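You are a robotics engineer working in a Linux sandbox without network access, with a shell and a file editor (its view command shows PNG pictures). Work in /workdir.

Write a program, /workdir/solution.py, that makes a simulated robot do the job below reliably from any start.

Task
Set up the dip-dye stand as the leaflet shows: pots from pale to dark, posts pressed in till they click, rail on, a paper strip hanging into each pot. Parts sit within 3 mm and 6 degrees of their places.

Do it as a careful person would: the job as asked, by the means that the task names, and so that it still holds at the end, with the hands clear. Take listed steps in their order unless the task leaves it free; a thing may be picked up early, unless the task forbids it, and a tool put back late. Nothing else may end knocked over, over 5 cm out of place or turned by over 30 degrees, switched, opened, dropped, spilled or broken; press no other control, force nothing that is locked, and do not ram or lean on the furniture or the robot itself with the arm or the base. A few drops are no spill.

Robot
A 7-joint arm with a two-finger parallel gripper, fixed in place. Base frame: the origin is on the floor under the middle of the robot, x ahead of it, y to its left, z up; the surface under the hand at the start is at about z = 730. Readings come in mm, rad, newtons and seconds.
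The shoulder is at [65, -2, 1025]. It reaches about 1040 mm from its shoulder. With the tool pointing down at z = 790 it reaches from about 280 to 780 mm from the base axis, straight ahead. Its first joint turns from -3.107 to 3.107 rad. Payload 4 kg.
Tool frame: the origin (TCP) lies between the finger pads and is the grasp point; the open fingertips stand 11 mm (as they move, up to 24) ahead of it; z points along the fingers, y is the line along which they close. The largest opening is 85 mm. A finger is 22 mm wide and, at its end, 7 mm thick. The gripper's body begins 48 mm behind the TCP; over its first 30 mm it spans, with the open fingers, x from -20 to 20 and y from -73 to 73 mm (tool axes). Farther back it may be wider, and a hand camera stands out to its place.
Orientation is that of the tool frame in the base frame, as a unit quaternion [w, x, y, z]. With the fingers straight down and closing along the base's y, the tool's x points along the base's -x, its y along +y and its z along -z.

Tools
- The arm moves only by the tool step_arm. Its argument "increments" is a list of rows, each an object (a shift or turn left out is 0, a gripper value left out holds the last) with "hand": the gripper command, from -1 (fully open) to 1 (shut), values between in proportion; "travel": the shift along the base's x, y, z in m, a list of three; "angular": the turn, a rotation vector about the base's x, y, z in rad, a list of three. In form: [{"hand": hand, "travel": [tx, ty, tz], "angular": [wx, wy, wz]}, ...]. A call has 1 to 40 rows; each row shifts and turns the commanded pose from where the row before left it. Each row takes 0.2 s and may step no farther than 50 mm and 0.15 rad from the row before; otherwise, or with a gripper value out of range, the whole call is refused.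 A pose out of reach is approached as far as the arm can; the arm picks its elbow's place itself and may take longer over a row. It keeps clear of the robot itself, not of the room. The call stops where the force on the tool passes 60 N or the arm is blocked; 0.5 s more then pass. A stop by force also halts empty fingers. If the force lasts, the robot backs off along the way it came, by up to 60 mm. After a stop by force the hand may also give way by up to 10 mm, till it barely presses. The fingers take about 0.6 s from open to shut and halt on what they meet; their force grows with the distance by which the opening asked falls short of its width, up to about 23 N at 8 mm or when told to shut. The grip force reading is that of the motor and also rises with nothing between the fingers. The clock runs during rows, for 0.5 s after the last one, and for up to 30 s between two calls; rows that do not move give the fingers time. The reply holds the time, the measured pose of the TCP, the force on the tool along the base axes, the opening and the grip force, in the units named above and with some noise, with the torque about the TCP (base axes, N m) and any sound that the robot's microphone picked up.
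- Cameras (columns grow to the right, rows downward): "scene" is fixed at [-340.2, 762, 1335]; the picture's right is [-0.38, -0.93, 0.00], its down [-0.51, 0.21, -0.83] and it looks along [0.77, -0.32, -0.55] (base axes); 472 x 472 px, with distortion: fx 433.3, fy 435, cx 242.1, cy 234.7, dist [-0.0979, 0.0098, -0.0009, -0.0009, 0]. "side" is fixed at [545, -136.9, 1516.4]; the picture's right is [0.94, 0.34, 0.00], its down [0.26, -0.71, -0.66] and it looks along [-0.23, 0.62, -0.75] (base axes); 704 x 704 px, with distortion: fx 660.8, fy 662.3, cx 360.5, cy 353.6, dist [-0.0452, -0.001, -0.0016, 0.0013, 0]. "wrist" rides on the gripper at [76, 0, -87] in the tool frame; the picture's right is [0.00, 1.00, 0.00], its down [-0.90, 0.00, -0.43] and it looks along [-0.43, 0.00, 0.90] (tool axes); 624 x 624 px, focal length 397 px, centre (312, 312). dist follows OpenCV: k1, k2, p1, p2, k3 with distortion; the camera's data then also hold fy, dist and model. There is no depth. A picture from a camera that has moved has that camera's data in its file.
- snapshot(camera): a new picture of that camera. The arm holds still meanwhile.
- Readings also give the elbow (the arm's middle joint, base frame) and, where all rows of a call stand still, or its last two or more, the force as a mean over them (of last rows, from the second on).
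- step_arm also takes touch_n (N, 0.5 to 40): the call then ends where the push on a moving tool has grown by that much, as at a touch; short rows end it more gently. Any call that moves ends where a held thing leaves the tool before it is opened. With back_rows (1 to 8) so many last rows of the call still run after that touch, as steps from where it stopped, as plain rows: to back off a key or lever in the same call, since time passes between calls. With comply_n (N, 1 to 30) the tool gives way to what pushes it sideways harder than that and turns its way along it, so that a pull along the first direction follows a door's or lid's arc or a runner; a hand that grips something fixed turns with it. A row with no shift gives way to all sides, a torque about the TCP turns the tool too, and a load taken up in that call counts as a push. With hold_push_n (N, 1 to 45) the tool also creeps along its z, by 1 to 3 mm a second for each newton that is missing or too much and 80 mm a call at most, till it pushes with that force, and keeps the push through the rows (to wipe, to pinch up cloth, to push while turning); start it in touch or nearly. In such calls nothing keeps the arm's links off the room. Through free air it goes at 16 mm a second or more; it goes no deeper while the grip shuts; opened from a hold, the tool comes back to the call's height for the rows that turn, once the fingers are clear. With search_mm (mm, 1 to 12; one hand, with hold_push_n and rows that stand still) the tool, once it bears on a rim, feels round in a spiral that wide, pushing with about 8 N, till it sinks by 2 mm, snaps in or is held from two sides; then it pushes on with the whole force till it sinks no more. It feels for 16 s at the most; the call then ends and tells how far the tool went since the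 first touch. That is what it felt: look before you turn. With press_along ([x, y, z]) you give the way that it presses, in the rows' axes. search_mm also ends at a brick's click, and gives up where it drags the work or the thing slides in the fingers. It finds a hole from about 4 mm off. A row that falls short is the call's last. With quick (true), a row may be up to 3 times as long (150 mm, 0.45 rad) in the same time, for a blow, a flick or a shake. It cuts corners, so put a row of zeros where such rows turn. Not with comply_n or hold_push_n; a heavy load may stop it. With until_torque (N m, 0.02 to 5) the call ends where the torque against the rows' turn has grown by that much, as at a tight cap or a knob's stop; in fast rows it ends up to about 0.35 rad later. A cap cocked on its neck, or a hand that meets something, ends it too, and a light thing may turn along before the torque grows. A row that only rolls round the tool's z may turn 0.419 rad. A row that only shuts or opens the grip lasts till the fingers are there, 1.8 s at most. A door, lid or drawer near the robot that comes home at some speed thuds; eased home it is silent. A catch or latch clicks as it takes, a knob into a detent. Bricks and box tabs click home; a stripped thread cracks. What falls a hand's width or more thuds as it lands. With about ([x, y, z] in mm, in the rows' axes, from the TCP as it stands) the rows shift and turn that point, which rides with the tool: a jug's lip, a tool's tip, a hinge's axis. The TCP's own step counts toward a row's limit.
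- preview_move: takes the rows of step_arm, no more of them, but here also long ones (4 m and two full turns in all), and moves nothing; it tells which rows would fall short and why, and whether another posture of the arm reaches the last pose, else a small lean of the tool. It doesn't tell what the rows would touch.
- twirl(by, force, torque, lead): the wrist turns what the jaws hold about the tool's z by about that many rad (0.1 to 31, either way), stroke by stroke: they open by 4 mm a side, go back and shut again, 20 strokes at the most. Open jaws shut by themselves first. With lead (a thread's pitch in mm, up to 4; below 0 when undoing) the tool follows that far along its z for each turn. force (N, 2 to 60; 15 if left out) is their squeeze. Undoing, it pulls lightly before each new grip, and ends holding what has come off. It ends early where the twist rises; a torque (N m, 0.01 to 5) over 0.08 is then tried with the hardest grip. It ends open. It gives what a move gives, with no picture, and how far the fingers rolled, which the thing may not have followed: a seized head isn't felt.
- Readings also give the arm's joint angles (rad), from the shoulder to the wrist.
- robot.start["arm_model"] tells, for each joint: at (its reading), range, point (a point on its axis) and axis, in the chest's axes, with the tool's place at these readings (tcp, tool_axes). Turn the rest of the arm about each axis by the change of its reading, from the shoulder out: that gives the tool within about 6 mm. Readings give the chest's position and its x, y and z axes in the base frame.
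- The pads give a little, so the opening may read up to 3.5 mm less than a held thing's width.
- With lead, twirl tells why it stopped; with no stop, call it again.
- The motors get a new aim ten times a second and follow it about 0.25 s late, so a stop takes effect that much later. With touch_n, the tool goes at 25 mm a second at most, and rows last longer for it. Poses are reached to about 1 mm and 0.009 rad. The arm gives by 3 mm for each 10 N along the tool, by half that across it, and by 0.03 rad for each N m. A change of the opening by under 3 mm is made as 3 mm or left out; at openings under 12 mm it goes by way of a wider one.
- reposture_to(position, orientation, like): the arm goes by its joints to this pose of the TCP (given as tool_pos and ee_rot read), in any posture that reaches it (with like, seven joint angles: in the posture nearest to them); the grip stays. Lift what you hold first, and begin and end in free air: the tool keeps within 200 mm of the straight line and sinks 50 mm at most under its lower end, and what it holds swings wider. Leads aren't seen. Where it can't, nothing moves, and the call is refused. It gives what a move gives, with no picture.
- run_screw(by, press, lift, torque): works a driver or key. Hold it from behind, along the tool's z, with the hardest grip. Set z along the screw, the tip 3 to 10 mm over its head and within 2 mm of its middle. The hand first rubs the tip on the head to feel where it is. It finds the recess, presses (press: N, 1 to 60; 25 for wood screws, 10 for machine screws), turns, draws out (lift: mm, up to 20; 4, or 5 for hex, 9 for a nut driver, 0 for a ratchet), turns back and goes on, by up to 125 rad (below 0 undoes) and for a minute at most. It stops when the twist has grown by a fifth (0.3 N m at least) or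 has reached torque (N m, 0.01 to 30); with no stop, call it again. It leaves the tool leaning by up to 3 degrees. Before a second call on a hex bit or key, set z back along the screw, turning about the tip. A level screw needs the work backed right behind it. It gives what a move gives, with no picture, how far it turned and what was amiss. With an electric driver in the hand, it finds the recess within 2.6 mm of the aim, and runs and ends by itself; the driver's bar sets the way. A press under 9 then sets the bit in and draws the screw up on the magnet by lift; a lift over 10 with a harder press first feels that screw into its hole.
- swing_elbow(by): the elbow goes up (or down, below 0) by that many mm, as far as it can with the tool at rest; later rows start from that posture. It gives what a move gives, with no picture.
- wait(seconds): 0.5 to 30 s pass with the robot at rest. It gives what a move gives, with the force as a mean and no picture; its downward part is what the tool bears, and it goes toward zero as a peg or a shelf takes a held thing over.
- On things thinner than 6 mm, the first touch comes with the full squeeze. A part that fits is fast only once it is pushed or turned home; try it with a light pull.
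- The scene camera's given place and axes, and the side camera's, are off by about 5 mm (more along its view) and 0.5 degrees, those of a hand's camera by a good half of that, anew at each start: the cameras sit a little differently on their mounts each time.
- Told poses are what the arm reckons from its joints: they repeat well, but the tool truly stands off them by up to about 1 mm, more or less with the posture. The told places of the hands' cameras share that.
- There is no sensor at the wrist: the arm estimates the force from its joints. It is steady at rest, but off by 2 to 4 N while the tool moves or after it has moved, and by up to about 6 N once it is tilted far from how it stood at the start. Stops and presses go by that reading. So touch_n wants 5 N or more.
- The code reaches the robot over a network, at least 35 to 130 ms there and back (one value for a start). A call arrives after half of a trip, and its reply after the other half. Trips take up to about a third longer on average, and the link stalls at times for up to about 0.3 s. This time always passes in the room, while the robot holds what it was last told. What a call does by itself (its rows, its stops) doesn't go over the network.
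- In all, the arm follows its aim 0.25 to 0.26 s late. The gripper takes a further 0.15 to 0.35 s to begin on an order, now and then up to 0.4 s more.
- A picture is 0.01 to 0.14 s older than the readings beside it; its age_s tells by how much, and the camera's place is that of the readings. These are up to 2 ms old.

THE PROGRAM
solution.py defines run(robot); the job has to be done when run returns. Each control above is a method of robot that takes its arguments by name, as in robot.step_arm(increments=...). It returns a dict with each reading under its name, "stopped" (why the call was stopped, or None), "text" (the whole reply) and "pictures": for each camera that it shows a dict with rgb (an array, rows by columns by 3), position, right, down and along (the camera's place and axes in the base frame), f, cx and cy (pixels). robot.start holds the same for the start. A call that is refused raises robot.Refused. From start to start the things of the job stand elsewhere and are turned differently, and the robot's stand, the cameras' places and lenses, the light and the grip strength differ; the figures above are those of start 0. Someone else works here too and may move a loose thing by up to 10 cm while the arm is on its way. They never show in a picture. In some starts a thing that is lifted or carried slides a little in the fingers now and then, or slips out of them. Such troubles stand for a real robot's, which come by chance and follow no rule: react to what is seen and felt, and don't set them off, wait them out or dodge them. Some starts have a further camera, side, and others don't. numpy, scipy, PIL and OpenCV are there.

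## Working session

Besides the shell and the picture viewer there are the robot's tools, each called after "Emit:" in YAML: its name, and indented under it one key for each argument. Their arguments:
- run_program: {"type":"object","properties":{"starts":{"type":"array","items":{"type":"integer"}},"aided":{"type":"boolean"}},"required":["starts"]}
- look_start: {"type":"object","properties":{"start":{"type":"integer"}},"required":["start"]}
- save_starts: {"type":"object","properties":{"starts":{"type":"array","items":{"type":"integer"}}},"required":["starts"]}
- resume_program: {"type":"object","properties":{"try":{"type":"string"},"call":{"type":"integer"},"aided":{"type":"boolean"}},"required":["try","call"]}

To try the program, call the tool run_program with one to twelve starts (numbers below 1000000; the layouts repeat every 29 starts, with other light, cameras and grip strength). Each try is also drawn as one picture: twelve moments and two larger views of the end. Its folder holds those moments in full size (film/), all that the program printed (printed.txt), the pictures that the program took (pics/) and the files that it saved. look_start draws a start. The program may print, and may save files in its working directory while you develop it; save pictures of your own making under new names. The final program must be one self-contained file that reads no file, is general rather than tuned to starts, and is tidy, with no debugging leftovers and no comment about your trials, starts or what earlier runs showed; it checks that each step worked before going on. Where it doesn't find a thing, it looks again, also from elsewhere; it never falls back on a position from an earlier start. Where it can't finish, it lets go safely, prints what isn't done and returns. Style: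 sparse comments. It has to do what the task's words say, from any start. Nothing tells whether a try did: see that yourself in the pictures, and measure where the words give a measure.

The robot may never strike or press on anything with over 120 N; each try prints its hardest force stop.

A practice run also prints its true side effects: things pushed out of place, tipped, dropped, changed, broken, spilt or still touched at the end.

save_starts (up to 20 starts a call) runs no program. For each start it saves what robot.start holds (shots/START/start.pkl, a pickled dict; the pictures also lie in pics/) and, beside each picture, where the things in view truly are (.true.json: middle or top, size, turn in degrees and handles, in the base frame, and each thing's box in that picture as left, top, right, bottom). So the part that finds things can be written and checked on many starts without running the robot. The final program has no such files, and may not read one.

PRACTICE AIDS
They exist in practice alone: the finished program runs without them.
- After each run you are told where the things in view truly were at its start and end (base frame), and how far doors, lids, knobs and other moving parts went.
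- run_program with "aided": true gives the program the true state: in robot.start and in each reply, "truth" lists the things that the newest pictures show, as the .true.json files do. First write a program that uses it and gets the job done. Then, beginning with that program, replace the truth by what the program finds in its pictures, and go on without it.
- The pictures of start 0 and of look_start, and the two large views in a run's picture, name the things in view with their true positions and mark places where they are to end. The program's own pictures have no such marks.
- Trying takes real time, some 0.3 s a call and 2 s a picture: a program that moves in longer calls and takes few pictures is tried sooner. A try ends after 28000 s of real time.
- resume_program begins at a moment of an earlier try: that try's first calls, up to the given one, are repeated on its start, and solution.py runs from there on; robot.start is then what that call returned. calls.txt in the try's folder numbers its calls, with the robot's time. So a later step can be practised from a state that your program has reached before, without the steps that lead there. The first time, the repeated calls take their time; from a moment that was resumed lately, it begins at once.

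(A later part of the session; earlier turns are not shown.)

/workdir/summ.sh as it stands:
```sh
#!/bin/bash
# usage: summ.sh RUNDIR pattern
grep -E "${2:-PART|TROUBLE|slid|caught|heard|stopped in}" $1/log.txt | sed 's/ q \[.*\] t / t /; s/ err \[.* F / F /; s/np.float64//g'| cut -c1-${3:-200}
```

Emit:
run_program:
  starts: [19,20,21,22,23,24,25,26,27,29,30,31]
  aided: true

```text
start 19: the program ran to its end; ended at 380 s after 231 calls; force stops 0; side effects: none; picture: runs/016_start19/film.png
truly, at the start (base frame, mm): dip stand base middle [300.0, 382.0, 743.0], turned -47.0 degrees; cream dye pot middle [156.0, 656.0, 762.0], turned -37.0 degrees; yellow dye pot middle [0.0, 598.0, 762.0], turned -37.0 degrees; orange dye pot middle [73.0, 544.0, 762.0], turned -37.0 degrees; red dye pot middle [84.0, 710.0, 762.0], turned -37.0 degrees; brown dye pot middle [78.0, 627.0, 762.0], turned -37.0 degrees; slotted rail middle [374.0, 459.0, 736.0], turned -40.0 degrees; paper strip middle [521.0, 86.0, 796.0], turned -39.0 degrees; paper strip middle [547.0, 119.0, 796.0], turned -39.0 degrees; paper strip middle [574.0, 151.0, 796.0], turned -39.0 degrees; paper strip middle [600.0, 184.0, 796.0], turned -39.0 degrees; paper strip middle [627.0, 216.0, 796.0], turned -39.0 degrees; rail post middle [480.0, 183.0, 799.0], turned -39.0 degrees; rail post middle [524.0, 237.0, 799.0], turned -39.0 degrees; strip holder middle [539.0, 180.0, 780.0], turned -39.0 degrees; dip stand leaflet middle [535.0, 618.0, 863.0], turned -64.0 degrees
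truly, at the end (base frame, mm): dip stand base middle [300.0, 382.0, 743.0], turned -47.0 degrees; cream dye pot middle [223.0, 464.0, 774.0], turned 14.0 degrees; yellow dye pot middle [262.0, 423.0, 774.0], turned 10.0 degrees; orange dye pot middle [300.0, 382.0, 774.0], turned 7.0 degrees; red dye pot middle [338.0, 340.0, 774.0], turned 8.0 degrees; brown dye pot middle [377.0, 300.0, 774.0], turned 7.0 degrees; slotted rail middle [299.0, 383.0, 847.0], turned -47.0 degrees; paper strip middle [223.0, 465.0, 819.0], turned -48.0 degrees; paper strip middle [261.0, 424.0, 819.0], turned -47.0 degrees; paper strip middle [300.0, 383.0, 819.0], turned -48.0 degrees; paper strip middle [339.0, 342.0, 819.0], turned -47.0 degrees; paper strip middle [376.0, 300.0, 819.0], turned -47.0 degrees; rail post middle [189.0, 501.0, 802.0], turned -47.0 degrees; rail post middle [410.0, 264.0, 802.0], turned -47.0 degrees; strip holder middle [539.0, 180.0, 780.0], turned -39.0 degrees; dip stand leaflet middle [535.0, 618.0, 863.0], turned -64.0 degrees

start 20: the program ran to its end; ended at 59 s after 35 calls; force stops 0; side effects: none; picture: runs/016_start20/film.png
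truly, at the start (base frame, mm): dip stand base middle [241.0, 502.0, 743.0], turned -43.0 degrees; cream dye pot middle [127.0, 750.0, 762.0], turned -47.0 degrees; yellow dye pot middle [-37.0, 720.0, 762.0], turned -47.0 degrees; orange dye pot middle [25.0, 654.0, 762.0], turned -47.0 degrees; red dye pot middle [66.0, 816.0, 762.0], turned -47.0 degrees; brown dye pot middle [45.0, 735.0, 762.0], turned -47.0 degrees; slotted rail middle [351.0, 569.0, 736.0], turned -34.0 degrees; paper strip middle [465.0, 204.0, 796.0], turned -46.0 degrees; paper strip middle [496.0, 233.0, 796.0], turned -46.0 degrees; paper strip middle [526.0, 262.0, 796.0], turned -46.0 degrees; paper strip middle [557.0, 291.0, 796.0], turned -46.0 degrees; paper strip middle [587.0, 320.0, 796.0], turned -46.0 degrees; rail post middle [437.0, 305.0, 799.0], turned -46.0 degrees; rail post middle [487.0, 353.0, 799.0], turned -46.0 degrees; strip holder middle [495.0, 294.0, 780.0], turned -46.0 degrees; dip stand leaflet middle [493.0, 694.0, 863.0], turned -51.0 degrees
truly, at the end (base frame, mm): dip stand base middle [241.0, 502.0, 743.0], turned -43.0 degrees; cream dye pot middle [108.0, 774.0, 762.0], turned -49.0 degrees; yellow dye pot middle [-37.0, 720.0, 762.0], turned -47.0 degrees; orange dye pot middle [25.0, 654.0, 762.0], turned -47.0 degrees; red dye pot middle [66.0, 816.0, 762.0], turned -47.0 degrees; brown dye pot middle [45.0, 735.0, 762.0], turned -47.0 degrees; slotted rail middle [351.0, 569.0, 736.0], turned -34.0 degrees; paper strip middle [465.0, 204.0, 796.0], turned -46.0 degrees; paper strip middle [496.0, 233.0, 796.0], turned -46.0 degrees; paper strip middle [526.0, 262.0, 796.0], turned -46.0 degrees; paper strip middle [557.0, 291.0, 796.0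], turned -46.0 degrees; paper strip middle [587.0, 320.0, 796.0], turned -46.0 degrees; rail post middle [437.0, 305.0, 799.0], turned -46.0 degrees; rail post middle [487.0, 353.0, 799.0], turned -46.0 degrees; dye tray middle [45.0, 735.0, 736.0], turned -47.0 degrees; orange t-shirt middle [-2.0, 1063.0, 766.0], its own corners (two of the hem, then the upper outer ends) [[58.0, 1011.0, 735.0], [1.0, 1056.0, 735.0], [33.0, 1168.0, 735.0], [-17.0, 970.0, 735.0]], the middle of its top edge [-45.0, 1139.0, 739.0], 21% lying open
TROUBLE the cream pot it is not where it was
TROUBLE the cream pot it is not where it was
TROUBLE the cream pot it is not where it was
TROUBLE the cream pot it is not where it was
Not done: the cream pot

start 21: the program ran to its end; ended at 373 s after 230 calls; force stops 0; side effects: none; picture: runs/016_start21/film.png
truly, at the start (base frame, mm): dip stand base middle [410.0, 413.0, 743.0], turned -37.0 degrees; cream dye pot middle [276.0, 679.0, 762.0], turned -40.0 degrees; yellow dye pot middle [117.0, 628.0, 762.0], turned -40.0 degrees; orange dye pot middle [187.0, 571.0, 762.0], turned -40.0 degrees; red dye pot middle [207.0, 736.0, 762.0], turned -40.0 degrees; brown dye pot middle [197.0, 653.0, 762.0], turned -40.0 degrees; slotted rail middle [477.0, 499.0, 736.0], turned -47.0 degrees; paper strip middle [609.0, 135.0, 796.0], turned -45.0 degrees; paper strip middle [639.0, 165.0, 796.0], turned -45.0 degrees; paper strip middle [668.0, 194.0, 796.0], turned -45.0 degrees; paper strip middle [698.0, 224.0, 796.0], turned -45.0 degrees; paper strip middle [728.0, 254.0, 796.0], turned -45.0 degrees; rail post middle [578.0, 235.0, 799.0], turned -45.0 degrees; rail post middle [627.0, 285.0, 799.0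], turned -45.0 degrees; strip holder middle [636.0, 226.0, 780.0], turned -45.0 degrees
truly, at the end (base frame, mm): dip stand base middle [410.0, 413.0, 743.0], turned -37.0 degrees; cream dye pot middle [322.0, 481.0, 774.0], turned 31.0 degrees; yellow dye pot middle [365.0, 448.0, 774.0], turned 18.0 degrees; orange dye pot middle [410.0, 413.0, 774.0], turned 26.0 degrees; red dye pot middle [454.0, 379.0, 774.0], turned 24.0 degrees; brown dye pot middle [498.0, 345.0, 774.0], turned 25.0 degrees; slotted rail middle [410.0, 414.0, 847.0], turned -38.0 degrees; paper strip middle [321.0, 481.0, 819.0], turned -38.0 degrees; paper strip middle [365.0, 447.0, 819.0], turned -37.0 degrees; paper strip middle [409.0, 413.0, 819.0], turned -38.0 degrees; paper strip middle [454.0, 379.0, 819.0], turned -38.0 degrees; paper strip middle [498.0, 345.0, 819.0], turned -38.0 degrees; rail post middle [281.0, 512.0, 802.0], turned -37.0 degrees; rail post middle [538.0, 315.0, 802.0], turned -37.0 degrees; strip holder middle [637.0, 226.0, 780.0], turned -45.0 degrees; dip stand leaflet middle [622.0, 647.0, 863.0], turned -32.0 degrees

start 22: the program ran to its end; ended at 390 s after 231 calls; force stops 0; side effects: none; picture: runs/016_start22/film.png
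truly, at the start (base frame, mm): dip stand base middle [260.0, 451.0, 743.0], turned -36.0 degrees; cream dye pot middle [135.0, 713.0, 762.0], turned -43.0 degrees; yellow dye pot middle [-26.0, 670.0, 762.0], turned -43.0 degrees; orange dye pot middle [40.0, 610.0, 762.0], turned -43.0 degrees; red dye pot middle [68.0, 774.0, 762.0], turned -43.0 degrees; brown dye pot middle [54.0, 692.0, 762.0], turned -43.0 degrees; slotted rail middle [346.0, 516.0, 736.0], turned -45.0 degrees; paper strip middle [468.0, 124.0, 796.0], turned -45.0 degrees; paper strip middle [497.0, 153.0, 796.0], turned -45.0 degrees; paper strip middle [527.0, 183.0, 796.0], turned -45.0 degrees; paper strip middle [557.0, 213.0, 796.0], turned -45.0 degrees; paper strip middle [587.0, 242.0, 796.0], turned -45.0 degrees; rail post middle [437.0, 224.0, 799.0], turned -45.0 degrees; rail post middle [486.0, 274.0, 799.0], turned -45.0 degrees; strip holder middle [495.0, 215.0, 780.0], turned -45.0 degrees
truly, at the end (base frame, mm): dip stand base middle [260.0, 451.0, 743.0], turned -36.0 degrees; cream dye pot middle [170.0, 518.0, 774.0], turned 17.0 degrees; yellow dye pot middle [215.0, 484.0, 774.0], turned 24.0 degrees; orange dye pot middle [260.0, 451.0, 774.0], turned 8.0 degrees; red dye pot middle [306.0, 418.0, 774.0], turned 11.0 degrees; brown dye pot middle [350.0, 384.0, 774.0], turned 10.0 degrees; slotted rail middle [260.0, 452.0, 847.0], turned -36.0 degrees; paper strip middle [170.0, 519.0, 819.0], turned -36.0 degrees; paper strip middle [215.0, 486.0, 819.0], turned -37.0 degrees; paper strip middle [261.0, 452.0, 819.0], turned -36.0 degrees; paper strip middle [305.0, 419.0, 819.0], turned -36.0 degrees; paper strip middle [351.0, 387.0, 819.0], turned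 -36.0 degrees; rail post middle [130.0, 547.0, 802.0], turned -36.0 degrees; rail post middle [390.0, 355.0, 802.0], turned -36.0 degrees; dip stand leaflet middle [470.0, 626.0, 863.0], turned -49.0 degrees; strip holder middle [495.0, 215.0, 780.0], turned -45.0 degrees

start 23: the program ran to its end; ended at 399 s after 230 calls; force stops 0; side effects: none; picture: runs/016_start23/film.png
truly, at the start (base frame, mm): dip stand base middle [292.0, 524.0, 743.0], turned -54.0 degrees; cream dye pot middle [167.0, 782.0, 762.0], turned -53.0 degrees; yellow dye pot middle [1.0, 770.0, 762.0], turned -53.0 degrees; orange dye pot middle [55.0, 698.0, 762.0], turned -53.0 degrees; red dye pot middle [113.0, 854.0, 762.0], turned -53.0 degrees; brown dye pot middle [84.0, 776.0, 762.0], turned -53.0 degrees; slotted rail middle [402.0, 603.0, 736.0], turned -37.0 degrees; paper strip middle [499.0, 235.0, 796.0], turned -43.0 degrees; paper strip middle [528.0, 266.0, 796.0], turned -43.0 degrees; paper strip middle [557.0, 296.0, 796.0], turned -43.0 degrees; paper strip middle [586.0, 327.0, 796.0], turned -43.0 degrees; paper strip middle [614.0, 357.0, 796.0], turned -43.0 degrees; rail post middle [465.0, 335.0, 799.0], turned -43.0 degrees; rail post middle [513.0, 385.0, 799.0], turned -43.0 degrees; dye tray middle [84.0, 776.0, 736.0], turned -53.0 degrees
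truly, at the end (base frame, mm): dip stand base middle [292.0, 524.0, 743.0], turned -54.0 degrees; cream dye pot middle [227.0, 615.0, 774.0], turned 1.0 degrees; yellow dye pot middle [260.0, 570.0, 774.0], turned 9.0 degrees; orange dye pot middle [292.0, 524.0, 774.0], turned -17.0 degrees; red dye pot middle [325.0, 479.0, 774.0], turned -13.0 degrees; brown dye pot middle [358.0, 433.0, 774.0], turned -15.0 degrees; slotted rail middle [292.0, 525.0, 847.0], turned -54.0 degrees; paper strip middle [227.0, 616.0, 819.0], turned -54.0 degrees; paper strip middle [259.0, 571.0, 819.0], turned -54.0 degrees; paper strip middle [292.0, 526.0, 819.0], turned -54.0 degrees; paper strip middle [324.0, 480.0, 819.0], turned -55.0 degrees; paper strip middle [357.0, 435.0, 819.0], turned -55.0 degrees; rail post middle [197.0, 656.0, 802.0], turned -66.0 degrees; rail post middle [387.0, 393.0, 802.0], turned -54.0 degrees; strip holder middle [524.0, 327.0, 780.0], turned -43.0 degrees; dip stand leaflet middle [509.0, 757.0, 863.0], turned -43.0 degrees

start 24: the program ran to its end; ended at 409 s after 247 calls; force stops 0; side effects: none; picture: runs/016_start24/film.png
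truly, at the start (base frame, mm): dip stand base middle [444.0, 396.0, 743.0], turned -50.0 degrees; cream dye pot middle [302.0, 659.0, 762.0], turned -47.0 degrees; yellow dye pot middle [139.0, 628.0, 762.0], turned -47.0 degrees; orange dye pot middle [200.0, 563.0, 762.0], turned -47.0 degrees; red dye pot middle [240.0, 725.0, 762.0], turned -47.0 degrees; brown dye pot middle [220.0, 644.0, 762.0], turned -47.0 degrees; slotted rail middle [515.0, 493.0, 736.0], turned -46.0 degrees; paper strip middle [628.0, 98.0, 796.0], turned -49.0 degrees; paper strip middle [659.0, 125.0, 796.0], turned -49.0 degrees; paper strip middle [691.0, 153.0, 796.0], turned -49.0 degrees; paper strip middle [723.0, 180.0, 796.0], turned -49.0 degrees; paper strip middle [754.0, 208.0, 796.0], turned -49.0 degrees; rail post middle [603.0, 200.0, 799.0], turned -49.0 degrees; rail post middle [656.0, 246.0, 799.0], turned -49.0 degrees
truly, at the end (base frame, mm): dip stand base middle [444.0, 396.0, 743.0], turned -50.0 degrees; cream dye pot middle [372.0, 482.0, 774.0], turned 14.0 degrees; yellow dye pot middle [409.0, 439.0, 774.0], turned 11.0 degrees; orange dye pot middle [444.0, 396.0, 774.0], turned 8.0 degrees; red dye pot middle [480.0, 354.0, 774.0], turned 7.0 degrees; brown dye pot middle [516.0, 310.0, 774.0], turned 8.0 degrees; slotted rail middle [443.0, 396.0, 847.0], turned -50.0 degrees; paper strip middle [371.0, 482.0, 819.0], turned -50.0 degrees; paper strip middle [407.0, 439.0, 819.0], turned -50.0 degrees; paper strip middle [443.0, 395.0, 819.0], turned -50.0 degrees; paper strip middle [479.0, 353.0, 819.0], turned -49.0 degrees; paper strip middle [515.0, 311.0, 819.0], turned -49.0 degrees; rail post middle [340.0, 520.0, 802.0], turned -46.0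 degrees; rail post middle [548.0, 272.0, 802.0], turned -50.0 degrees; strip holder middle [661.0, 187.0, 780.0], turned -49.0 degrees; dip stand leaflet middle [640.0, 598.0, 863.0], turned -49.0 degrees

start 25: the program ran to its end; ended at 380 s after 241 calls; force stops 0; side effects: none; picture: runs/016_start25/film.png
truly, at the start (base frame, mm): dip stand base middle [429.0, 442.0, 743.0], turned -43.0 degrees; cream dye pot middle [308.0, 725.0, 762.0], turned -45.0 degrees; yellow dye pot middle [145.0, 689.0, 762.0], turned -45.0 degrees; orange dye pot middle [209.0, 626.0, 762.0], turned -45.0 degrees; red dye pot middle [244.0, 788.0, 762.0], turned -45.0 degrees; brown dye pot middle [226.0, 707.0, 762.0], turned -45.0 degrees; slotted rail middle [526.0, 530.0, 736.0], turned -48.0 degrees; paper strip middle [630.0, 175.0, 796.0], turned -51.0 degrees; paper strip middle [663.0, 201.0, 796.0], turned -51.0 degrees; paper strip middle [695.0, 227.0, 796.0], turned -51.0 degrees; paper strip middle [728.0, 254.0, 796.0], turned -51.0 degrees; paper strip middle [761.0, 280.0, 796.0], turned -51.0 degrees; rail post middle [610.0, 278.0, 799.0], turned -51.0 degrees; rail post middle [664.0, 322.0, 799.0], turned -51.0 degrees; strip holder middle [667.0, 262.0, 780.0], turned -51.0 degrees
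truly, at the end (base frame, mm): dip stand base middle [429.0, 442.0, 743.0], turned -43.0 degrees; cream dye pot middle [349.0, 518.0, 774.0], turned -21.0 degrees; yellow dye pot middle [389.0, 480.0, 774.0], turned 9.0 degrees; orange dye pot middle [430.0, 442.0, 774.0], turned 15.0 degrees; red dye pot middle [470.0, 403.0, 774.0], turned 15.0 degrees; brown dye pot middle [511.0, 364.0, 774.0], turned 15.0 degrees; slotted rail middle [430.0, 442.0, 847.0], turned -43.0 degrees; paper strip middle [349.0, 519.0, 819.0], turned -43.0 degrees; paper strip middle [389.0, 480.0, 819.0], turned -44.0 degrees; paper strip middle [431.0, 441.0, 819.0], turned -43.0 degrees; paper strip middle [470.0, 403.0, 819.0], turned -43.0 degrees; paper strip middle [511.0, 365.0, 819.0], turned -43.0 degrees; rail post middle [311.0, 552.0, 802.0], turned -43.0 degrees; rail post middle [548.0, 331.0, 802.0], turned -43.0 degrees; strip holder middle [667.0, 262.0, 780.0], turned -51.0 degrees; dip stand leaflet middle [625.0, 694.0, 863.0], turned -40.0 degrees
TROUBLE the cream pot it is not where it was

start 26: the program ran to its end; ended at 396 s after 238 calls; force stops 0; side effects: none; picture: runs/016_start26/film.png
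truly, at the start (base frame, mm): dip stand base middle [433.0, 390.0, 743.0], turned -44.0 degrees; cream dye pot middle [302.0, 645.0, 762.0], turned -48.0 degrees; yellow dye pot middle [138.0, 619.0, 762.0], turned -48.0 degrees; orange dye pot middle [198.0, 552.0, 762.0], turned -48.0 degrees; red dye pot middle [242.0, 712.0, 762.0], turned -48.0 degrees; brown dye pot middle [220.0, 632.0, 762.0], turned -48.0 degrees; slotted rail middle [531.0, 456.0, 736.0], turned -41.0 degrees; paper strip middle [636.0, 101.0, 796.0], turned -47.0 degrees; paper strip middle [666.0, 129.0, 796.0], turned -47.0 degrees; paper strip middle [697.0, 158.0, 796.0], turned -47.0 degrees; paper strip middle [728.0, 187.0, 796.0], turned -47.0 degrees; paper strip middle [758.0, 215.0, 796.0], turned -47.0 degrees; rail post middle [608.0, 202.0, 799.0], turned -47.0 degrees; rail post middle [659.0, 250.0, 799.0], turned -47.0 degrees; dye tray middle [220.0, 632.0, 736.0], turned -48.0 degrees
truly, at the end (base frame, mm): dip stand base middle [433.0, 390.0, 743.0], turned -44.0 degrees; cream dye pot middle [353.0, 468.0, 774.0], turned 19.0 degrees; yellow dye pot middle [393.0, 430.0, 774.0], turned 14.0 degrees; orange dye pot middle [434.0, 389.0, 774.0], turned 12.0 degrees; red dye pot middle [473.0, 350.0, 774.0], turned 12.0 degrees; brown dye pot middle [514.0, 311.0, 774.0], turned 12.0 degrees; slotted rail middle [433.0, 390.0, 847.0], turned -44.0 degrees; paper strip middle [353.0, 468.0, 819.0], turned -45.0 degrees; paper strip middle [394.0, 429.0, 819.0], turned -44.0 degrees; paper strip middle [433.0, 391.0, 819.0], turned -44.0 degrees; paper strip middle [474.0, 350.0, 819.0], turned -44.0 degrees; paper strip middle [513.0, 310.0, 819.0], turned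 -43.0 degrees; rail post middle [317.0, 503.0, 802.0], turned -44.0 degrees; rail post middle [549.0, 277.0, 802.0], turned -44.0 degrees; strip holder middle [665.0, 191.0, 780.0], turned -47.0 degrees; dip stand leaflet middle [680.0, 615.0, 863.0], turned -57.0 degrees

start 27: the program ran to its end; ended at 457 s after 275 calls; force stops 0; side effects: none; picture: runs/016_start27/film.png
truly, at the start (base frame, mm): dip stand base middle [372.0, 354.0, 743.0], turned -25.0 degrees; cream dye pot middle [261.0, 618.0, 762.0], turned -45.0 degrees; yellow dye pot middle [98.0, 583.0, 762.0], turned -45.0 degrees; orange dye pot middle [162.0, 519.0, 762.0], turned -45.0 degrees; red dye pot middle [197.0, 682.0, 762.0], turned -45.0 degrees; brown dye pot middle [180.0, 601.0, 762.0], turned -45.0 degrees; slotted rail middle [492.0, 432.0, 736.0], turned -46.0 degrees; paper strip middle [602.0, 59.0, 796.0], turned -52.0 degrees; paper strip middle [635.0, 85.0, 796.0], turned -52.0 degrees; paper strip middle [668.0, 111.0, 796.0], turned -52.0 degrees; paper strip middle [701.0, 137.0, 796.0], turned -52.0 degrees; paper strip middle [734.0, 163.0, 796.0], turned -52.0 degrees; rail post middle [583.0, 162.0, 799.0], turned -52.0 degrees; rail post middle [638.0, 205.0, 799.0], turned -52.0 degrees; dye tray middle [180.0, 601.0, 736.0], turned -45.0 degrees
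truly, at the end (base frame, mm): dip stand base middle [372.0, 354.0, 743.0], turned -26.0 degrees; cream dye pot middle [270.0, 402.0, 774.0], turned 38.0 degrees; yellow dye pot middle [320.0, 378.0, 774.0], turned 33.0 degrees; orange dye pot middle [371.0, 354.0, 774.0], turned 30.0 degrees; red dye pot middle [422.0, 330.0, 774.0], turned 37.0 degrees; brown dye pot middle [472.0, 306.0, 774.0], turned 31.0 degrees; slotted rail middle [372.0, 354.0, 847.0], turned -25.0 degrees; paper strip middle [474.0, 306.0, 819.0], turned -25.0 degrees; paper strip middle [423.0, 331.0, 819.0], turned -26.0 degrees; paper strip middle [271.0, 400.0, 819.0], turned -25.0 degrees; paper strip middle [321.0, 377.0, 819.0], turned -25.0 degrees; paper strip middle [372.0, 354.0, 819.0], turned -25.0 degrees; rail post middle [226.0, 423.0, 802.0], turned -26.0 degrees; rail post middle [518.0, 284.0, 802.0], turned -25.0 degrees; strip holder middle [641.0, 145.0, 780.0], turned -52.0 degrees; dip stand leaflet middle [629.0, 582.0, 863.0], turned -45.0 degrees
TROUBLE the red pot it is not where it was

start 29: the program ran to its end; ended at 446 s after 272 calls; force stops 0; side effects: none; picture: runs/016_start29/film.png
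truly, at the start (base frame, mm): dip stand base middle [351.0, 461.0, 743.0], turned -42.0 degrees; cream dye pot middle [234.0, 708.0, 762.0], turned -46.0 degrees; yellow dye pot middle [70.0, 676.0, 762.0], turned -46.0 degrees; orange dye pot middle [132.0, 611.0, 762.0], turned -46.0 degrees; red dye pot middle [171.0, 773.0, 762.0], turned -46.0 degrees; brown dye pot middle [152.0, 692.0, 762.0], turned -46.0 degrees; slotted rail middle [437.0, 555.0, 736.0], turned -48.0 degrees; paper strip middle [577.0, 168.0, 796.0], turned -43.0 degrees; paper strip middle [606.0, 199.0, 796.0], turned -43.0 degrees; paper strip middle [634.0, 230.0, 796.0], turned -43.0 degrees; paper strip middle [663.0, 260.0, 796.0], turned -43.0 degrees; paper strip middle [692.0, 291.0, 796.0], turned -43.0 degrees; rail post middle [543.0, 267.0, 799.0], turned -43.0 degrees; rail post middle [590.0, 319.0, 799.0], turned -43.0 degrees; strip holder middle [601.0, 260.0, 780.0], turned -43.0 degrees
truly, at the end (base frame, mm): dip stand base middle [351.0, 461.0, 743.0], turned -42.0 degrees; cream dye pot middle [268.0, 536.0, 774.0], turned -29.0 degrees; yellow dye pot middle [309.0, 499.0, 774.0], turned 13.0 degrees; orange dye pot middle [351.0, 460.0, 774.0], turned 9.0 degrees; red dye pot middle [392.0, 424.0, 774.0], turned 10.0 degrees; brown dye pot middle [435.0, 387.0, 774.0], turned 9.0 degrees; slotted rail middle [350.0, 462.0, 847.0], turned -42.0 degrees; paper strip middle [266.0, 536.0, 819.0], turned -41.0 degrees; paper strip middle [308.0, 498.0, 819.0], turned -42.0 degrees; paper strip middle [350.0, 461.0, 819.0], turned -42.0 degrees; paper strip middle [390.0, 424.0, 819.0], turned -41.0 degrees; paper strip middle [434.0, 388.0, 819.0], turned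 -42.0 degrees; rail post middle [230.0, 569.0, 802.0], turned -41.0 degrees; rail post middle [472.0, 354.0, 802.0], turned -41.0 degrees; strip holder middle [601.0, 260.0, 780.0], turned -43.0 degrees; dip stand leaflet middle [577.0, 711.0, 863.0], turned -51.0 degrees
TROUBLE the cream pot it is not where it was

start 30: the program ran to its end; ended at 11 s after 5 calls; force stops 0; side effects: none; picture: runs/016_start30/film.png
truly, at the start (base frame, mm): dip stand base middle [354.0, 354.0, 743.0], turned -42.0 degrees; cream dye pot middle [198.0, 613.0, 762.0], turned -51.0 degrees; yellow dye pot middle [33.0, 594.0, 762.0], turned -51.0 degrees; orange dye pot middle [90.0, 524.0, 762.0], turned -51.0 degrees; red dye pot middle [141.0, 683.0, 762.0], turned -51.0 degrees; brown dye pot middle [115.0, 604.0, 762.0], turned -51.0 degrees; slotted rail middle [424.0, 421.0, 736.0], turned -44.0 degrees; paper strip middle [540.0, 67.0, 796.0], turned -59.0 degrees; paper strip middle [576.0, 89.0, 796.0], turned -59.0 degrees; paper strip middle [612.0, 110.0, 796.0], turned -59.0 degrees; paper strip middle [648.0, 132.0, 796.0], turned -59.0 degrees; paper strip middle [684.0, 154.0, 796.0], turned -59.0 degrees; rail post middle [534.0, 172.0, 799.0], turned -59.0 degrees; rail post middle [594.0, 208.0, 799.0], turned -59.0 degrees; strip holder middle [589.0, 149.0, 780.0], turned -59.0 degrees
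truly, at the end (base frame, mm): dip stand base middle [354.0, 354.0, 743.0], turned -42.0 degrees; cream dye pot middle [198.0, 613.0, 762.0], turned -51.0 degrees; yellow dye pot middle [33.0, 594.0, 762.0], turned -51.0 degrees; orange dye pot middle [90.0, 524.0, 762.0], turned -51.0 degrees; red dye pot middle [141.0, 683.0, 762.0], turned -51.0 degrees; brown dye pot middle [115.0, 604.0, 762.0], turned -51.0 degrees; slotted rail middle [424.0, 421.0, 736.0], turned -44.0 degrees; paper strip middle [540.0, 67.0, 796.0], turned -59.0 degrees; paper strip middle [576.0, 89.0, 796.0], turned -59.0 degrees; paper strip middle [612.0, 110.0, 796.0], turned -59.0 degrees; paper strip middle [648.0, 132.0, 796.0], turned -59.0 degrees; paper strip middle [684.0, 154.0, 796.0], turned -59.0 degrees; rail post middle [534.0, 172.0, 799.0], turned -59.0 degrees; rail post middle [594.0, 208.0, 799.0], turned -59.0 degrees; dip stand leaflet middle [539.0, 589.0, 863.0], turned -44.0 degrees; strip holder middle [589.0, 149.0, 780.0], turned -59.0 degrees
Not done: the arm fell short

start 31: the program ran to its end; ended at 417 s after 240 calls; force stops 0; side effects: none; picture: runs/016_start31/film.png
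truly, at the start (base frame, mm): dip stand base middle [246.0, 508.0, 743.0], turned -49.0 degrees; cream dye pot middle [116.0, 750.0, 762.0], turned -49.0 degrees; yellow dye pot middle [-49.0, 725.0, 762.0], turned -49.0 degrees; orange dye pot middle [11.0, 658.0, 762.0], turned -49.0 degrees; red dye pot middle [57.0, 818.0, 762.0], turned -49.0 degrees; brown dye pot middle [34.0, 738.0, 762.0], turned -49.0 degrees; slotted rail middle [355.0, 565.0, 736.0], turned -51.0 degrees; paper strip middle [456.0, 204.0, 796.0], turned -56.0 degrees; paper strip middle [491.0, 228.0, 796.0], turned -56.0 degrees; paper strip middle [526.0, 252.0, 796.0], turned -56.0 degrees; paper strip middle [560.0, 276.0, 796.0], turned -56.0 degrees; paper strip middle [595.0, 299.0, 796.0], turned -56.0 degrees; rail post middle [444.0, 309.0, 799.0], turned -56.0 degrees; rail post middle [502.0, 348.0, 799.0], turned -56.0 degrees; dye tray middle [34.0, 738.0, 736.0], turned -49.0 degrees
truly, at the end (base frame, mm): dip stand base middle [246.0, 508.0, 743.0], turned -49.0 degrees; cream dye pot middle [172.0, 593.0, 774.0], turned 16.0 degrees; yellow dye pot middle [210.0, 551.0, 774.0], turned 3.0 degrees; orange dye pot middle [245.0, 508.0, 774.0], turned -12.0 degrees; red dye pot middle [282.0, 465.0, 774.0], turned -8.0 degrees; brown dye pot middle [319.0, 423.0, 774.0], turned -10.0 degrees; slotted rail middle [246.0, 508.0, 847.0], turned -49.0 degrees; paper strip middle [173.0, 593.0, 819.0], turned -50.0 degrees; paper strip middle [208.0, 550.0, 819.0], turned -50.0 degrees; paper strip middle [245.0, 508.0, 819.0], turned -49.0 degrees; paper strip middle [281.0, 466.0, 819.0], turned -50.0 degrees; paper strip middle [319.0, 423.0, 819.0], turned -49.0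 degrees; rail post middle [140.0, 631.0, 802.0], turned -43.0 degrees; rail post middle [351.0, 385.0, 802.0], turned -49.0 degrees; strip holder middle [500.0, 288.0, 780.0], turned -56.0 degrees; dip stand leaflet middle [448.0, 725.0, 863.0], turned -54.0 degrees
```

```bash
cd /workdir; S='s/ q \[\(.*\)\] t / t /; s/np.float64//g'; cut -c1-400 runs/016_start30/log.txt; echo; grep -E "PART|recog|pot 0|TROUBLE|NEWPL" runs/016_start20/log.txt | sed "$S" | cut -c1-200 | head -40; echo; for s in 27 29; do echo == $s; ./summ.sh runs/016_start$s "PART|TROUBLE|slid|caught|heard|in holder|short" 150 | grep -v "short -" | tail -42; done
```

```text
 fixed scene 0.7255401611328125 [345.8 353.4 756. ] yaw -42.00 tilt 0.00 seen 0.00 sup 0.00
  send 24 {} 85 to [ 337.2  342.7 1046.2] err [ 0.3  1.  -0.3] [-0.04 -0.24 -0.04] F [-0.1, -0.4, 0.1] w 85.0 q [ 2.9 -0.1  2.   1.9  0.2  0.8 -0.1] t 7.0 
  PIC 1 look_at
 base search [(np.float64(0.879848301410675), '[354.8 356.4 756. ] yaw -42.00 tilt 0.00 seen 0.00 sup 0.00')]
  send 13 {} 85 to [334.1 364.3 906.4] err [  2.7 -14.7  99.7] [ 0.01 -0.18 50.27] F [2.0, -3.3, -1.3] w 85.0 q [ 3.1 -0.5  1.6  1.9  0.9  1.1 -1.3] t 10.3 out of reach, approached as far as the arm can: row 5 (row 5: joint 1 at its end (1 is at the shoulder); short by 13.0 mm and 0.122 rad)
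  send 8 {} 85 to [334.1 364.3 906.4] err [  3.4 -14.9  99.1] [-0.12 -0.16 50.36] F [2.3, -2.0, -2.5] w 85.0 q [ 3.1 -0.5  1.6  1.9  1.   1.1 -1.3] t 11.1 out of reach, approached as far as the arm can: row 1 (row 1: joint 1 at its end (1 is at the shoulder); short by 9.0 mm and 0.07 rad)

PART the cream pot 0
   pot 0.95 [126.7 749.3 789.4] yaw 0.00 tilt 0.00 seen 1.00 sup 0.84 [244.95 244.32 226.46]
   pot 0.94 [ 64.5 814.8 790.1] yaw -0.00 tilt 0.00 seen 1.00 sup 0.91 [191.87  71.53  68.5 ]
   pot 0.91 [ 24.7 652.9 790.3] yaw -0.00 tilt 0.00 seen 1.00 sup 0.80 [232.88 136.48  44.79]
   pot 0.91 [-37.6 718.2 790. ] yaw -0.00 tilt 0.00 seen 1.00 sup 0.80 [223.82 192.61  39.17]
   pot 0.91 [ 44.6 733.7 788.6] yaw -0.00 tilt 0.00 seen 1.00 sup 0.99 [97.83 64.64 58.68]
   pot 0.64 [145.8 593.4 790.4] yaw 0.00 tilt 0.00 seen 1.00 sup 0.40 [159.58 135.12 104.25]
   pot 0.38 [180.  561.7 789.9] yaw 0.00 tilt 0.00 seen 0.73 sup 0.43 [175.67 145.64 106.33]
   pot 0.35 [  8.8 998.8 791.1] yaw -0.00 tilt 0.00 seen 1.00 sup 0.48 [102.71  67.04  38.85]
   pot 0.32 [286.3 783.3 790. ] yaw -0.00 tilt 0.00 seen 1.00 sup 0.38 [123.25 128.97 132.26]
  PIC 6 recognise
   NEWPLACE cream dye pot [108.0, 774.0, 762.0] -49.0 0 was [127.0, 750.0, 762.0]
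   recognise [126.8 747.  790.4] yaw 74.91 tilt 0.00 seen 1.00 sup 0.07 [ 0.1 -2.3  1. ] TRUE cream [108.0, 774.0, 762.0] yaw -49.0 tilt 0
TROUBLE it is not where it was
PART the cream pot 1
   pot 0.94 [ 65.1 815.1 790.2] yaw -0.00 tilt 0.00 seen 1.00 sup 0.94 [195.14  74.53  72.52]
   pot 0.94 [107.9 773.3 790.4] yaw -0.00 tilt 0.00 seen 1.00 sup 0.89 [247.36 246.13 227.07]
   pot 0.92 [ 25.2 653.3 790.1] yaw -0.00 tilt 0.00 seen 1.00 sup 0.79 [236.46 139.34  46.68]
   pot 0.91 [-37.  718.5 790.1] yaw 0.00 tilt 0.00 seen 1.00 sup 0.83 [228.08 197.53  39.91]
   pot 0.9 [ 45.2 734.2 789. ] yaw -0.00 tilt 0.00 seen 1.00 sup 0.95 [99.11 65.3  59.9 ]
   pot 0.63 [146.2 593.7 790.2] yaw 0.00 tilt 0.00 seen 1.00 sup 0.36 [164.71 139.85 105.87]
   pot 0.4 [144.8 748.1 790.6] yaw -0.00 tilt 0.00 seen 1.00 sup 0.25 [ 57.02  82.74 112.49]
   pot 0.34 [  9.4 997.6 789.3] yaw 0.00 tilt 0.00 seen 1.00 sup 0.46 [94.43 57.08 34.93]
   pot 0.31 [287.6 783.9 789.1] yaw -0.00 tilt 0.00 seen 1.00 sup 0.40 [127.11 132.07 136.18]
   pot 0.3 [-32.2 537.7 789.7] yaw -0.00 tilt 0.00 seen 1.00 sup 0.30 [47.25 49.53 50.59]
  PIC 9 recognise
   recognise [109.3 773.9 790.5] yaw 166.45 tilt 0.00 seen 0.15 sup 0.57 [1.4 0.6 0.2] TRUE cream [108.0, 774.0, 762.0] yaw -49.0 tilt 0
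TROUBLE it is not where it was
PART the cream pot 2
   pot 0.95 [ 65.  814.8 790.6] yaw -0.00 tilt 0.00 seen 1.00 sup 0.96 [208.33  77.73  75.53]
   pot 0.93 [107.9 773.1 790.2] yaw -0.00 tilt 0.00 seen 1.00 sup 0.84 [254.54 254.32 240.98]
   pot 0.92 [ 25.1 652.8 789.9] yaw -0.00 tilt 0.00 seen 1.00 sup 0.83 [251.95 149.91  50.91]
   pot 0.91 [ 45.2 733.9 789. ] yaw -0.00 tilt 0.00 seen 1.00 sup 0.95 [107.67  71.47  65.81]
   pot 0.91 [-37.  718.4 790.2] yaw 0.00 tilt 0.00 seen 1.00 sup 0.81 [244.68 212.07  44.21]
   pot 0.62 [146.3 593.4 790.4] yaw 0.00 tilt 0.00 seen 1.00 sup 0.39 [175.41 151.96 115.11]
   pot 0.4 [144.2 748.9 790.8] yaw 0.00 tilt 0.00 seen 1.00 sup 0.29 [ 54.8   78.34 109.68]
   pot 0.32 [  8.8 999.4 791. ] yaw -0.00 tilt 0.00 seen 1.00 sup 0.42 [111.77  72.74  40.16]
   pot 0.31 [288.1 783.7 789.3] yaw 0.00 tilt 0.00 seen 1.00 sup 0.41 [133.65 140.24 142.65]
   pot 0.3 [-32.1 536.8 789.4] yaw -0.00 tilt 0.00 seen 0.94 sup 0.30 [49.77 52.65 54.32]
  PIC 12 recognise

== 27
PART the cream pot 0
   slid [271.5 401.8 869.3] yaw 154.70 tilt 0.06 seen 1.00 sup 0.76 [-0.08 -0.65  0.09] [-0.05 -0.12 -0.  ]
   slid [271.1 401.8 825.2] yaw 154.59 tilt 0.08 seen 1.00 sup 0.68 [-0.25  0.04 -0.12] [ 0.06 -0.23  0.  ]
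PART the yellow pot 0
PART the orange pot 0
   slid [372.3 354.5 826.1] yaw 154.44 tilt 0.24 seen 1.00 sup 0.75 [-0.17  0.18  0.25] [-0.02 -0.06 -0.  ]
PART the red pot 0
TROUBLE it is not where it was
PART the red pot 1
   slid [421.7 329.9 825.2] yaw 154.51 tilt 0.28 seen 1.00 sup 0.75 [-0.03 -0.06 -0.15] [-0.09  0.1   0.  ]
   short 3.8 miss 0.51
PART the brown pot 0
PART the post at the pale end 0
   in holder [(0.75), (0.92)]
   slid [219.3 410.9 967.1] yaw 64.55 tilt 0.41 seen 1.00 sup 0.72 [ 0.55 -0.21  0.95] [-0.22 -0.11  0.  ]
   slid [219.7 410.8 869.1] yaw 64.57 tilt 0.99 seen 1.00 sup 0.72 [ 0.47 -0.32  0.15] [-0.04  0.91  0.  ]
   caught 10.1 miss 0.84
  send 12 {'touch_n': 25} None to [227.3 422.9 817.1] F [-2.8, -3.4, 1.4] w 18.0 t 226.9 heard: snap | stopped in row 10: TOUCH
PART the post at the dark end 0
   slid [511.3 269.6 966.6] yaw 64.32 tilt 0.70 seen 1.00 sup 0.71 [ 0.59 -0.3   0.3 ] [ 0.34 -0.23  0.  ]
  send 12 {'touch_n': 25} None to [519.  284.4 816. ] F [-0.8, -2.4, -1.1] w 18.0 t 261.4 heard: snap | stopped in row 11: TOUCH
PART the rail 0
   slid [373.8 353.7 882.9] yaw 154.33 tilt 0.48 seen 0.65 sup 0.62 [-1.88 -0.58 -1.46] [-0.01  0.43  0.17]
PART strip 1 0
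   in holder [(0.0), (0.0), (0.83), (0.83), (0.98)]
   slid [273.7 409.1 980.5] yaw 64.35 tilt 3.63 seen 1.00 sup 0.86 [ 6.72  0.18 -8.92] [ 0.17  3.96 -0.03]
   short 75.3 miss 0.94
PART strip 2 0
   slid [322.3 378.7 996. ] yaw 64.63 tilt 0.88 seen 1.00 sup 0.87 [ 2.02 -0.49  5.94] [-0.53 -0.1   0.03]
   short 3.4 miss 0.67
PART strip 3 0
   slid [372.8 353.5 991.5] yaw 64.31 tilt 1.73 seen 1.00 sup 0.87 [ 0.69 -0.15  1.12] [-0.2  -1.49  0.02]
PART strip 4 0
   in holder [(0.0), (0.67), (0.36), (0.38), (0.24)]
PART strip 5 0
   in holder [(0.0), (0.0), (0.36), (0.36), (0.2)]
   in holder [(0.58), (0.24), (0.36), (0.23), (0.13)]
   short 0.3 miss 1.08
== 29
PART the cream pot 0
TROUBLE it is not where it was
PART the cream pot 1
   slid [268.  535.8 870.3] yaw 138.17 tilt 0.14 seen 1.00 sup 0.76 [ 0.22  0.31 -0.16] [-0.19  0.01 -0.  ]
   slid [267.5 536.8 826.1] yaw 138.21 tilt 0.17 seen 1.00 sup 0.73 [0.01 0.13 0.32] [-0.11 -0.27 -0.  ]
PART the yellow pot 0
   slid [308.7 497.8 869.3] yaw 138.18 tilt 0.60 seen 1.00 sup 0.76 [-0.37  0.4  -0.68] [-0.03  0.05 -0.  ]
   slid [308.9 498.9 825.7] yaw 138.24 tilt 0.28 seen 1.00 sup 0.74 [-0.33 -0.22 -0.05] [-0.19  0.19  0.  ]
PART the orange pot 0
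   slid [350.6 460.9 868.8] yaw 137.88 tilt 0.38 seen 1.00 sup 0.72 [-0.09  0.84 -0.59] [-0.07  0.22  0.  ]
   slid [351.5 461.7 825.7] yaw 138.38 tilt 0.09 seen 1.00 sup 0.72 [ 0.04 -0.47  0.35] [-0.21 -0.25 -0.01]
PART the red pot 0
   slid [391.6 425.4 869.6] yaw 138.19 tilt 0.42 seen 1.00 sup 0.72 [ 0.19  0.36 -0.31] [-0.1  0.5 -0. ]
   slid [392.4 425.3 826.5] yaw 138.58 tilt 0.83 seen 1.00 sup 0.76 [-0.19  0.18  0.37] [-0.08 -0.71 -0.  ]
PART the brown pot 0
   slid [434.1 387.6 870.5] yaw 138.13 tilt 0.19 seen 1.00 sup 0.79 [-0.2   0.61  0.12] [-0.08 -0.45 -0.  ]
PART the post at the pale end 0
   in holder [(0.91), (0.97)]
   slid [219.9 558.8 966. ] yaw 48.35 tilt 0.16 seen 1.00 sup 0.68 [0.95 0.03 0.94] [-0.14 -0.12  0.  ]
   caught 8.9 miss 0.66
  send 12 {'touch_n': 25} None to [229.4 566.6 815.1] F [-1.4, -6.8, 20.8] w 18.1 t 233.3 heard: snap
PART the post at the dark end 0
   slid [461.4 343.5 967.3] yaw 47.95 tilt 0.22 seen 1.00 sup 0.79 [0.7  0.41 0.94] [-0.24  0.18  0.01]
   caught 8.6 miss 0.09
  send 12 {'touch_n': 25} None to [473.9 354.2 814.5] F [-4.2, -0.3, 21.3] w 18.1 t 282.0 heard: snap
PART the rail 0
   slid [353.9 461.9 884.4] yaw 138.19 tilt 1.20 seen 0.61 sup 0.61 [-0.81  0.55 -1.65] [0.04 1.13 0.01]
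PART strip 1 0
   in holder [(0.87), (0.83), (0.85), (0.89), (0.94)]
   short 0.5 miss 1.73
PART strip 2 0
   short 0.7 miss 0.5
PART strip 3 0
PART strip 4 0
   slid [394.8 425.4 994.5] yaw 48.20 tilt 0.14 seen 1.00 sup 0.87 [1.56 0.47 4.75] [0.43 0.15 0.01]
   short 2.2 miss 0.24
PART strip 5 0
```

```bash
cd /workdir && cat vt.py dev.py; ls runs/016_start27/*.pkl | sed 's/.*\///' | tr '\n' ' '; grep -n -E "PIC|PART strip" runs/016_start27/log.txt | awk '/strip 1 0/,0' | head -8
```

```text
import sys,glob,time,os
from dev import load,shot,sheet,json
for f in sorted(glob.glob('/workdir/src/[acde]_*.py')): exec(open(f).read())
def log(*a): print(*a)
np.set_printoptions(suppress=True,linewidth=200,precision=2)
def tool_of(o):
    if 'tool' in o: return Pose(*o['tool']),o['width']
    if 'ee_rot' in o:
        w,x,y,z=o['ee_rot']; return Pose(o['tool_pos'],Rotation.from_quat([x,y,z,w]).as_matrix()),o['width']
    d=o['pictures']['wrist']; a=np.arcsin(.43)
    cam=Picture(d).told
    return cam@Pose(CAMERA_AT,np.array([[0,-np.cos(a),-np.sin(a)],[1,0,0],[0,-np.sin(a),np.cos(a)]])).inverse(),85
def wrist(o,mount=(0,)*6):
    T,w=tool_of(o); p=Picture(o['pictures']['wrist'],mount,[T(s) for s in finger_solids(w)]); p.tool=T; return p
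def get(run,n,mount=(0,)*6):
    o=shot(glob.glob(f'/workdir/runs/{run}*/s{n:03d}_*.pkl')[0]); p=wrist(o,o.get('mount',mount) if not np.any(mount) else mount); p.o=o; return p
def truth(o,name): return [t for t in o['truth'] if name in t['name'] and 'yaw' in t]
def draw(pic,items,crop=None,k=1,reach=2):
    im=np.clip(pic.rgb[:,:,::-1]*(0.6+0.4*pic.clear[...,None]),0,255).astype(np.uint8)
    x0=y0=0
    if crop is not None:
        c=pic.project(crop[0]); x0,y0=[int(np.clip(v-crop[1]/2,0,im.shape[0]-crop[1])) for v in c]; im=im[y0:y0+crop[1],x0:x0+crop[1]]
    im=cv2.resize(im,None,fx=k,fy=k,interpolation=cv2.INTER_CUBIC)
    for shape,pose in items:
        e=shape(pose.inverse()(pic.camera.p)) if callable(shape) else shape
        P,m,_=pic.measure(e,pose,reach)
        for q,r in zip(pic.project(P) if len(P) else [],m):
            cv2.circle(im,tuple((((q-[x0,y0]+.5)*k-.5)*16).astype(int)),16,(0,255,0) if abs(r)<.9 else (0,0,255),-1,cv2.LINE_AA,4)
    return im
def fmt(P): return '%s yaw %.2f tilt %.2f seen %.2f sup %.2f'%(P.p.round(1),np.degrees(P.yaw),np.degrees(P.tilt),getattr(P,'seen',0),getattr(P,'support',0))
def state(p):
    o=p.o; B=Pose(*o['base']) if o.get('base') else None; H=p.tool@Pose(*o['hold']) if o.get('hold') else None
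    return B,H
def raw(run,n):
    o=shot(glob.glob(f'/workdir/runs/{run}*/s{n:03d}_*.pkl')[0]); p=Picture(o['pictures']['wrist'],o['mount']); p.tool=Pose(*o['tool']); p.o=o; return p
def crop(p,pt,sz,k):
    c=p.project(pt); x0,y0=[int(np.clip(v-sz/2,0,624-sz)) for v in c]
    return cv2.resize(p.o['pictures']['wrist']['rgb'][y0:y0+sz,x0:x0+sz,::-1],None,fx=k,fy=k,interpolation=cv2.INTER_CUBIC)
import numpy as np, cv2, pickle, json
def load(f): return pickle.load(open(f,'rb'))
def loadpic(f):
    d=json.load(open(f.replace('.png','.json')))
    for k in ('position','right','down','along','dist'):
        if k in d: d[k]=np.array(d[k],float)
    d['rgb']=cv2.imread(f)[:,:,::-1].copy()
    return d
def proj(pic,P):
    d=np.asarray(P,float)-pic['position']
    z=d@pic['along']; x=d@pic['right']/z; y=d@pic['down']/z
    if 'dist' in pic:
        k1,k2,p1,p2,k3=pic['dist']; r2=x*x+y*y; g=1+k1*r2+k2*r2**2+k3*r2**3
        x,y=x*g+2*p1*x*y+p2*(r2+2*x*x),y*g+p1*(r2+2*y*y)+2*p2*x*y
    return np.stack([pic['f']*x+pic['cx'],pic.get('fy',pic['f'])*y+pic['cy']],-1)
def ray(pic,uv):
    uv=np.asarray(uv,float)
    return pic['along']+((uv[...,0:1]-pic['cx'])*pic['right']+(uv[...,1:2]-pic['cy'])*pic['down'])/pic['f']
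def onz(pic,uv,z):
    r=ray(pic,uv); return pic['position']+r*((z-pic['position'][2])/r[...,2:3])
def rect(pic,c,ex,ey,w,h,s=4,grid=10):
    xs=(np.arange(int(w*s))-w*s/2+.5)/s; ys=(np.arange(int(h*s))-h*s/2+.5)/s
    P=np.array(c,float)+xs[None,:,None]*np.array(ex)+(-ys[:,None,None])*np.array(ey)
    uv=proj(pic,P).astype(np.float32)
    im=cv2.remap(pic['rgb'][:,:,::-1].copy(),uv[...,0],uv[...,1],cv2.INTER_CUBIC)
    if grid:
        for x in range(-int(w/2/grid)*grid,int(w/2)+1,grid):
            X=int((x+w/2)*s); cv2.line(im,(X,0),(X,8),(0,255,0),1)
            if x%(2*grid)==0: cv2.putText(im,str(x),(X-10,20),0,.35,(0,255,0),1)
        for y in range(-int(h/2/grid)*grid,int(h/2)+1,grid):
            Y=int((-y+h/2)*s); cv2.line(im,(0,Y),(8,Y),(0,255,0),1); cv2.putText(im,str(y),(10,Y+4),0,.35,(0,255,0),1)
    return im
def ax(deg):
    a=np.radians(deg); return np.array([np.cos(a),np.sin(a),0]),np.array([-np.sin(a),np.cos(a),0])
import glob, os
def shot(f):
    r=load(f)
    for p in r['pictures'].values(): p['rgb']=cv2.imdecode(p['rgb'],1)
    return r
def sheet(ims,cols,out,sz=None,labels=None):
    ims=[cv2.resize(i,(sz,sz),interpolation=cv2.INTER_AREA) if sz else np.ascontiguousarray(i) for i in ims]
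    if labels:
        for i,l in zip(ims,labels): cv2.putText(i,str(l),(3,14),0,.45,(0,255,255),1)
    while len(ims)%cols: ims.append(np.zeros_like(ims[0]))
    cv2.imwrite(out,np.vstack([np.hstack(ims[i:i+cols]) for i in range(0,len(ims),cols)]))
def show(run,nums,cols=3,sz=None,out='pics/a.png'):
    fs=[glob.glob(f'runs/{run}/s{n:03d}_*.pkl')[0] for n in nums]
    sheet([list(shot(f)['pictures'].values())[0]['rgb'][:,:,::-1] for f in fs],cols,out,sz,[os.path.basename(f)[:-4] for f in fs])
s001_look_at.pkl s002_look_at.pkl s003_look_at.pkl s004_look_at.pkl s005_look_at.pkl s006_look_at.pkl s007_look_at.pkl s008_look_at.pkl s009_look_at.pkl s010_recognise.pkl s011_recognise.pkl s012_deliver.pkl s013_deliver.pkl s014_install.pkl s015_look_at.pkl s016_recognise.pkl s017_recognise.pkl s018_deliver.pkl s019_deliver.pkl s020_install.pkl s021_recognise.pkl s022_recognise.pkl s023_deliver.pkl s024_deliver.pkl s025_install.pkl s026_recognise.pkl s027_look_at.pkl s028_look_at.pkl s029_recognise.pkl s030_recognise.pkl s031_recognise.pkl s032_deliver.pkl s033_deliver.pkl s034_install.pkl s035_recognise.pkl s036_recognise.pkl s037_deliver.pkl s038_deliver.pkl s039_install.pkl s040_look_at.pkl s041_recognise.pkl s042_recognise.pkl s043_deliver.pkl s044_deliver.pkl s045_install.pkl s046_recognise.pkl s047_recognise.pkl s048_deliver.pkl s049_deliver.pkl s050_install.pkl s051_look_at.pkl s052_recognise.pkl s053_recognise.pkl s054_deliver.pkl s055_install.pkl s056_look_at.pkl s057_recognise.pkl s058_recognise.pkl s059_recognise.pkl s060_deliver.pkl s061_deliver.pkl s062_install.pkl s063_recognise.pkl s064_recognise.pkl s065_deliver.pkl s066_install.pkl s067_recognise.pkl s068_recognise.pkl s069_deliver.pkl s070_install.pkl s071_look_at.pkl s072_recognise.pkl s073_recognise.pkl s074_deliver.pkl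 s075_install.pkl s076_look_at.pkl s077_look_at.pkl s078_look_at.pkl s079_look_at.pkl s080_recognise.pkl s081_recognise.pkl s082_recognise.pkl s083_deliver.pkl s084_install.pkl 413:PART strip 1 0
415:  PIC 56 look_at
419:  PIC 57 recognise
421:  PIC 58 recognise
424:  PIC 59 recognise
430:  PIC 60 deliver
450:  PIC 61 deliver
464:  PIC 62 install
```

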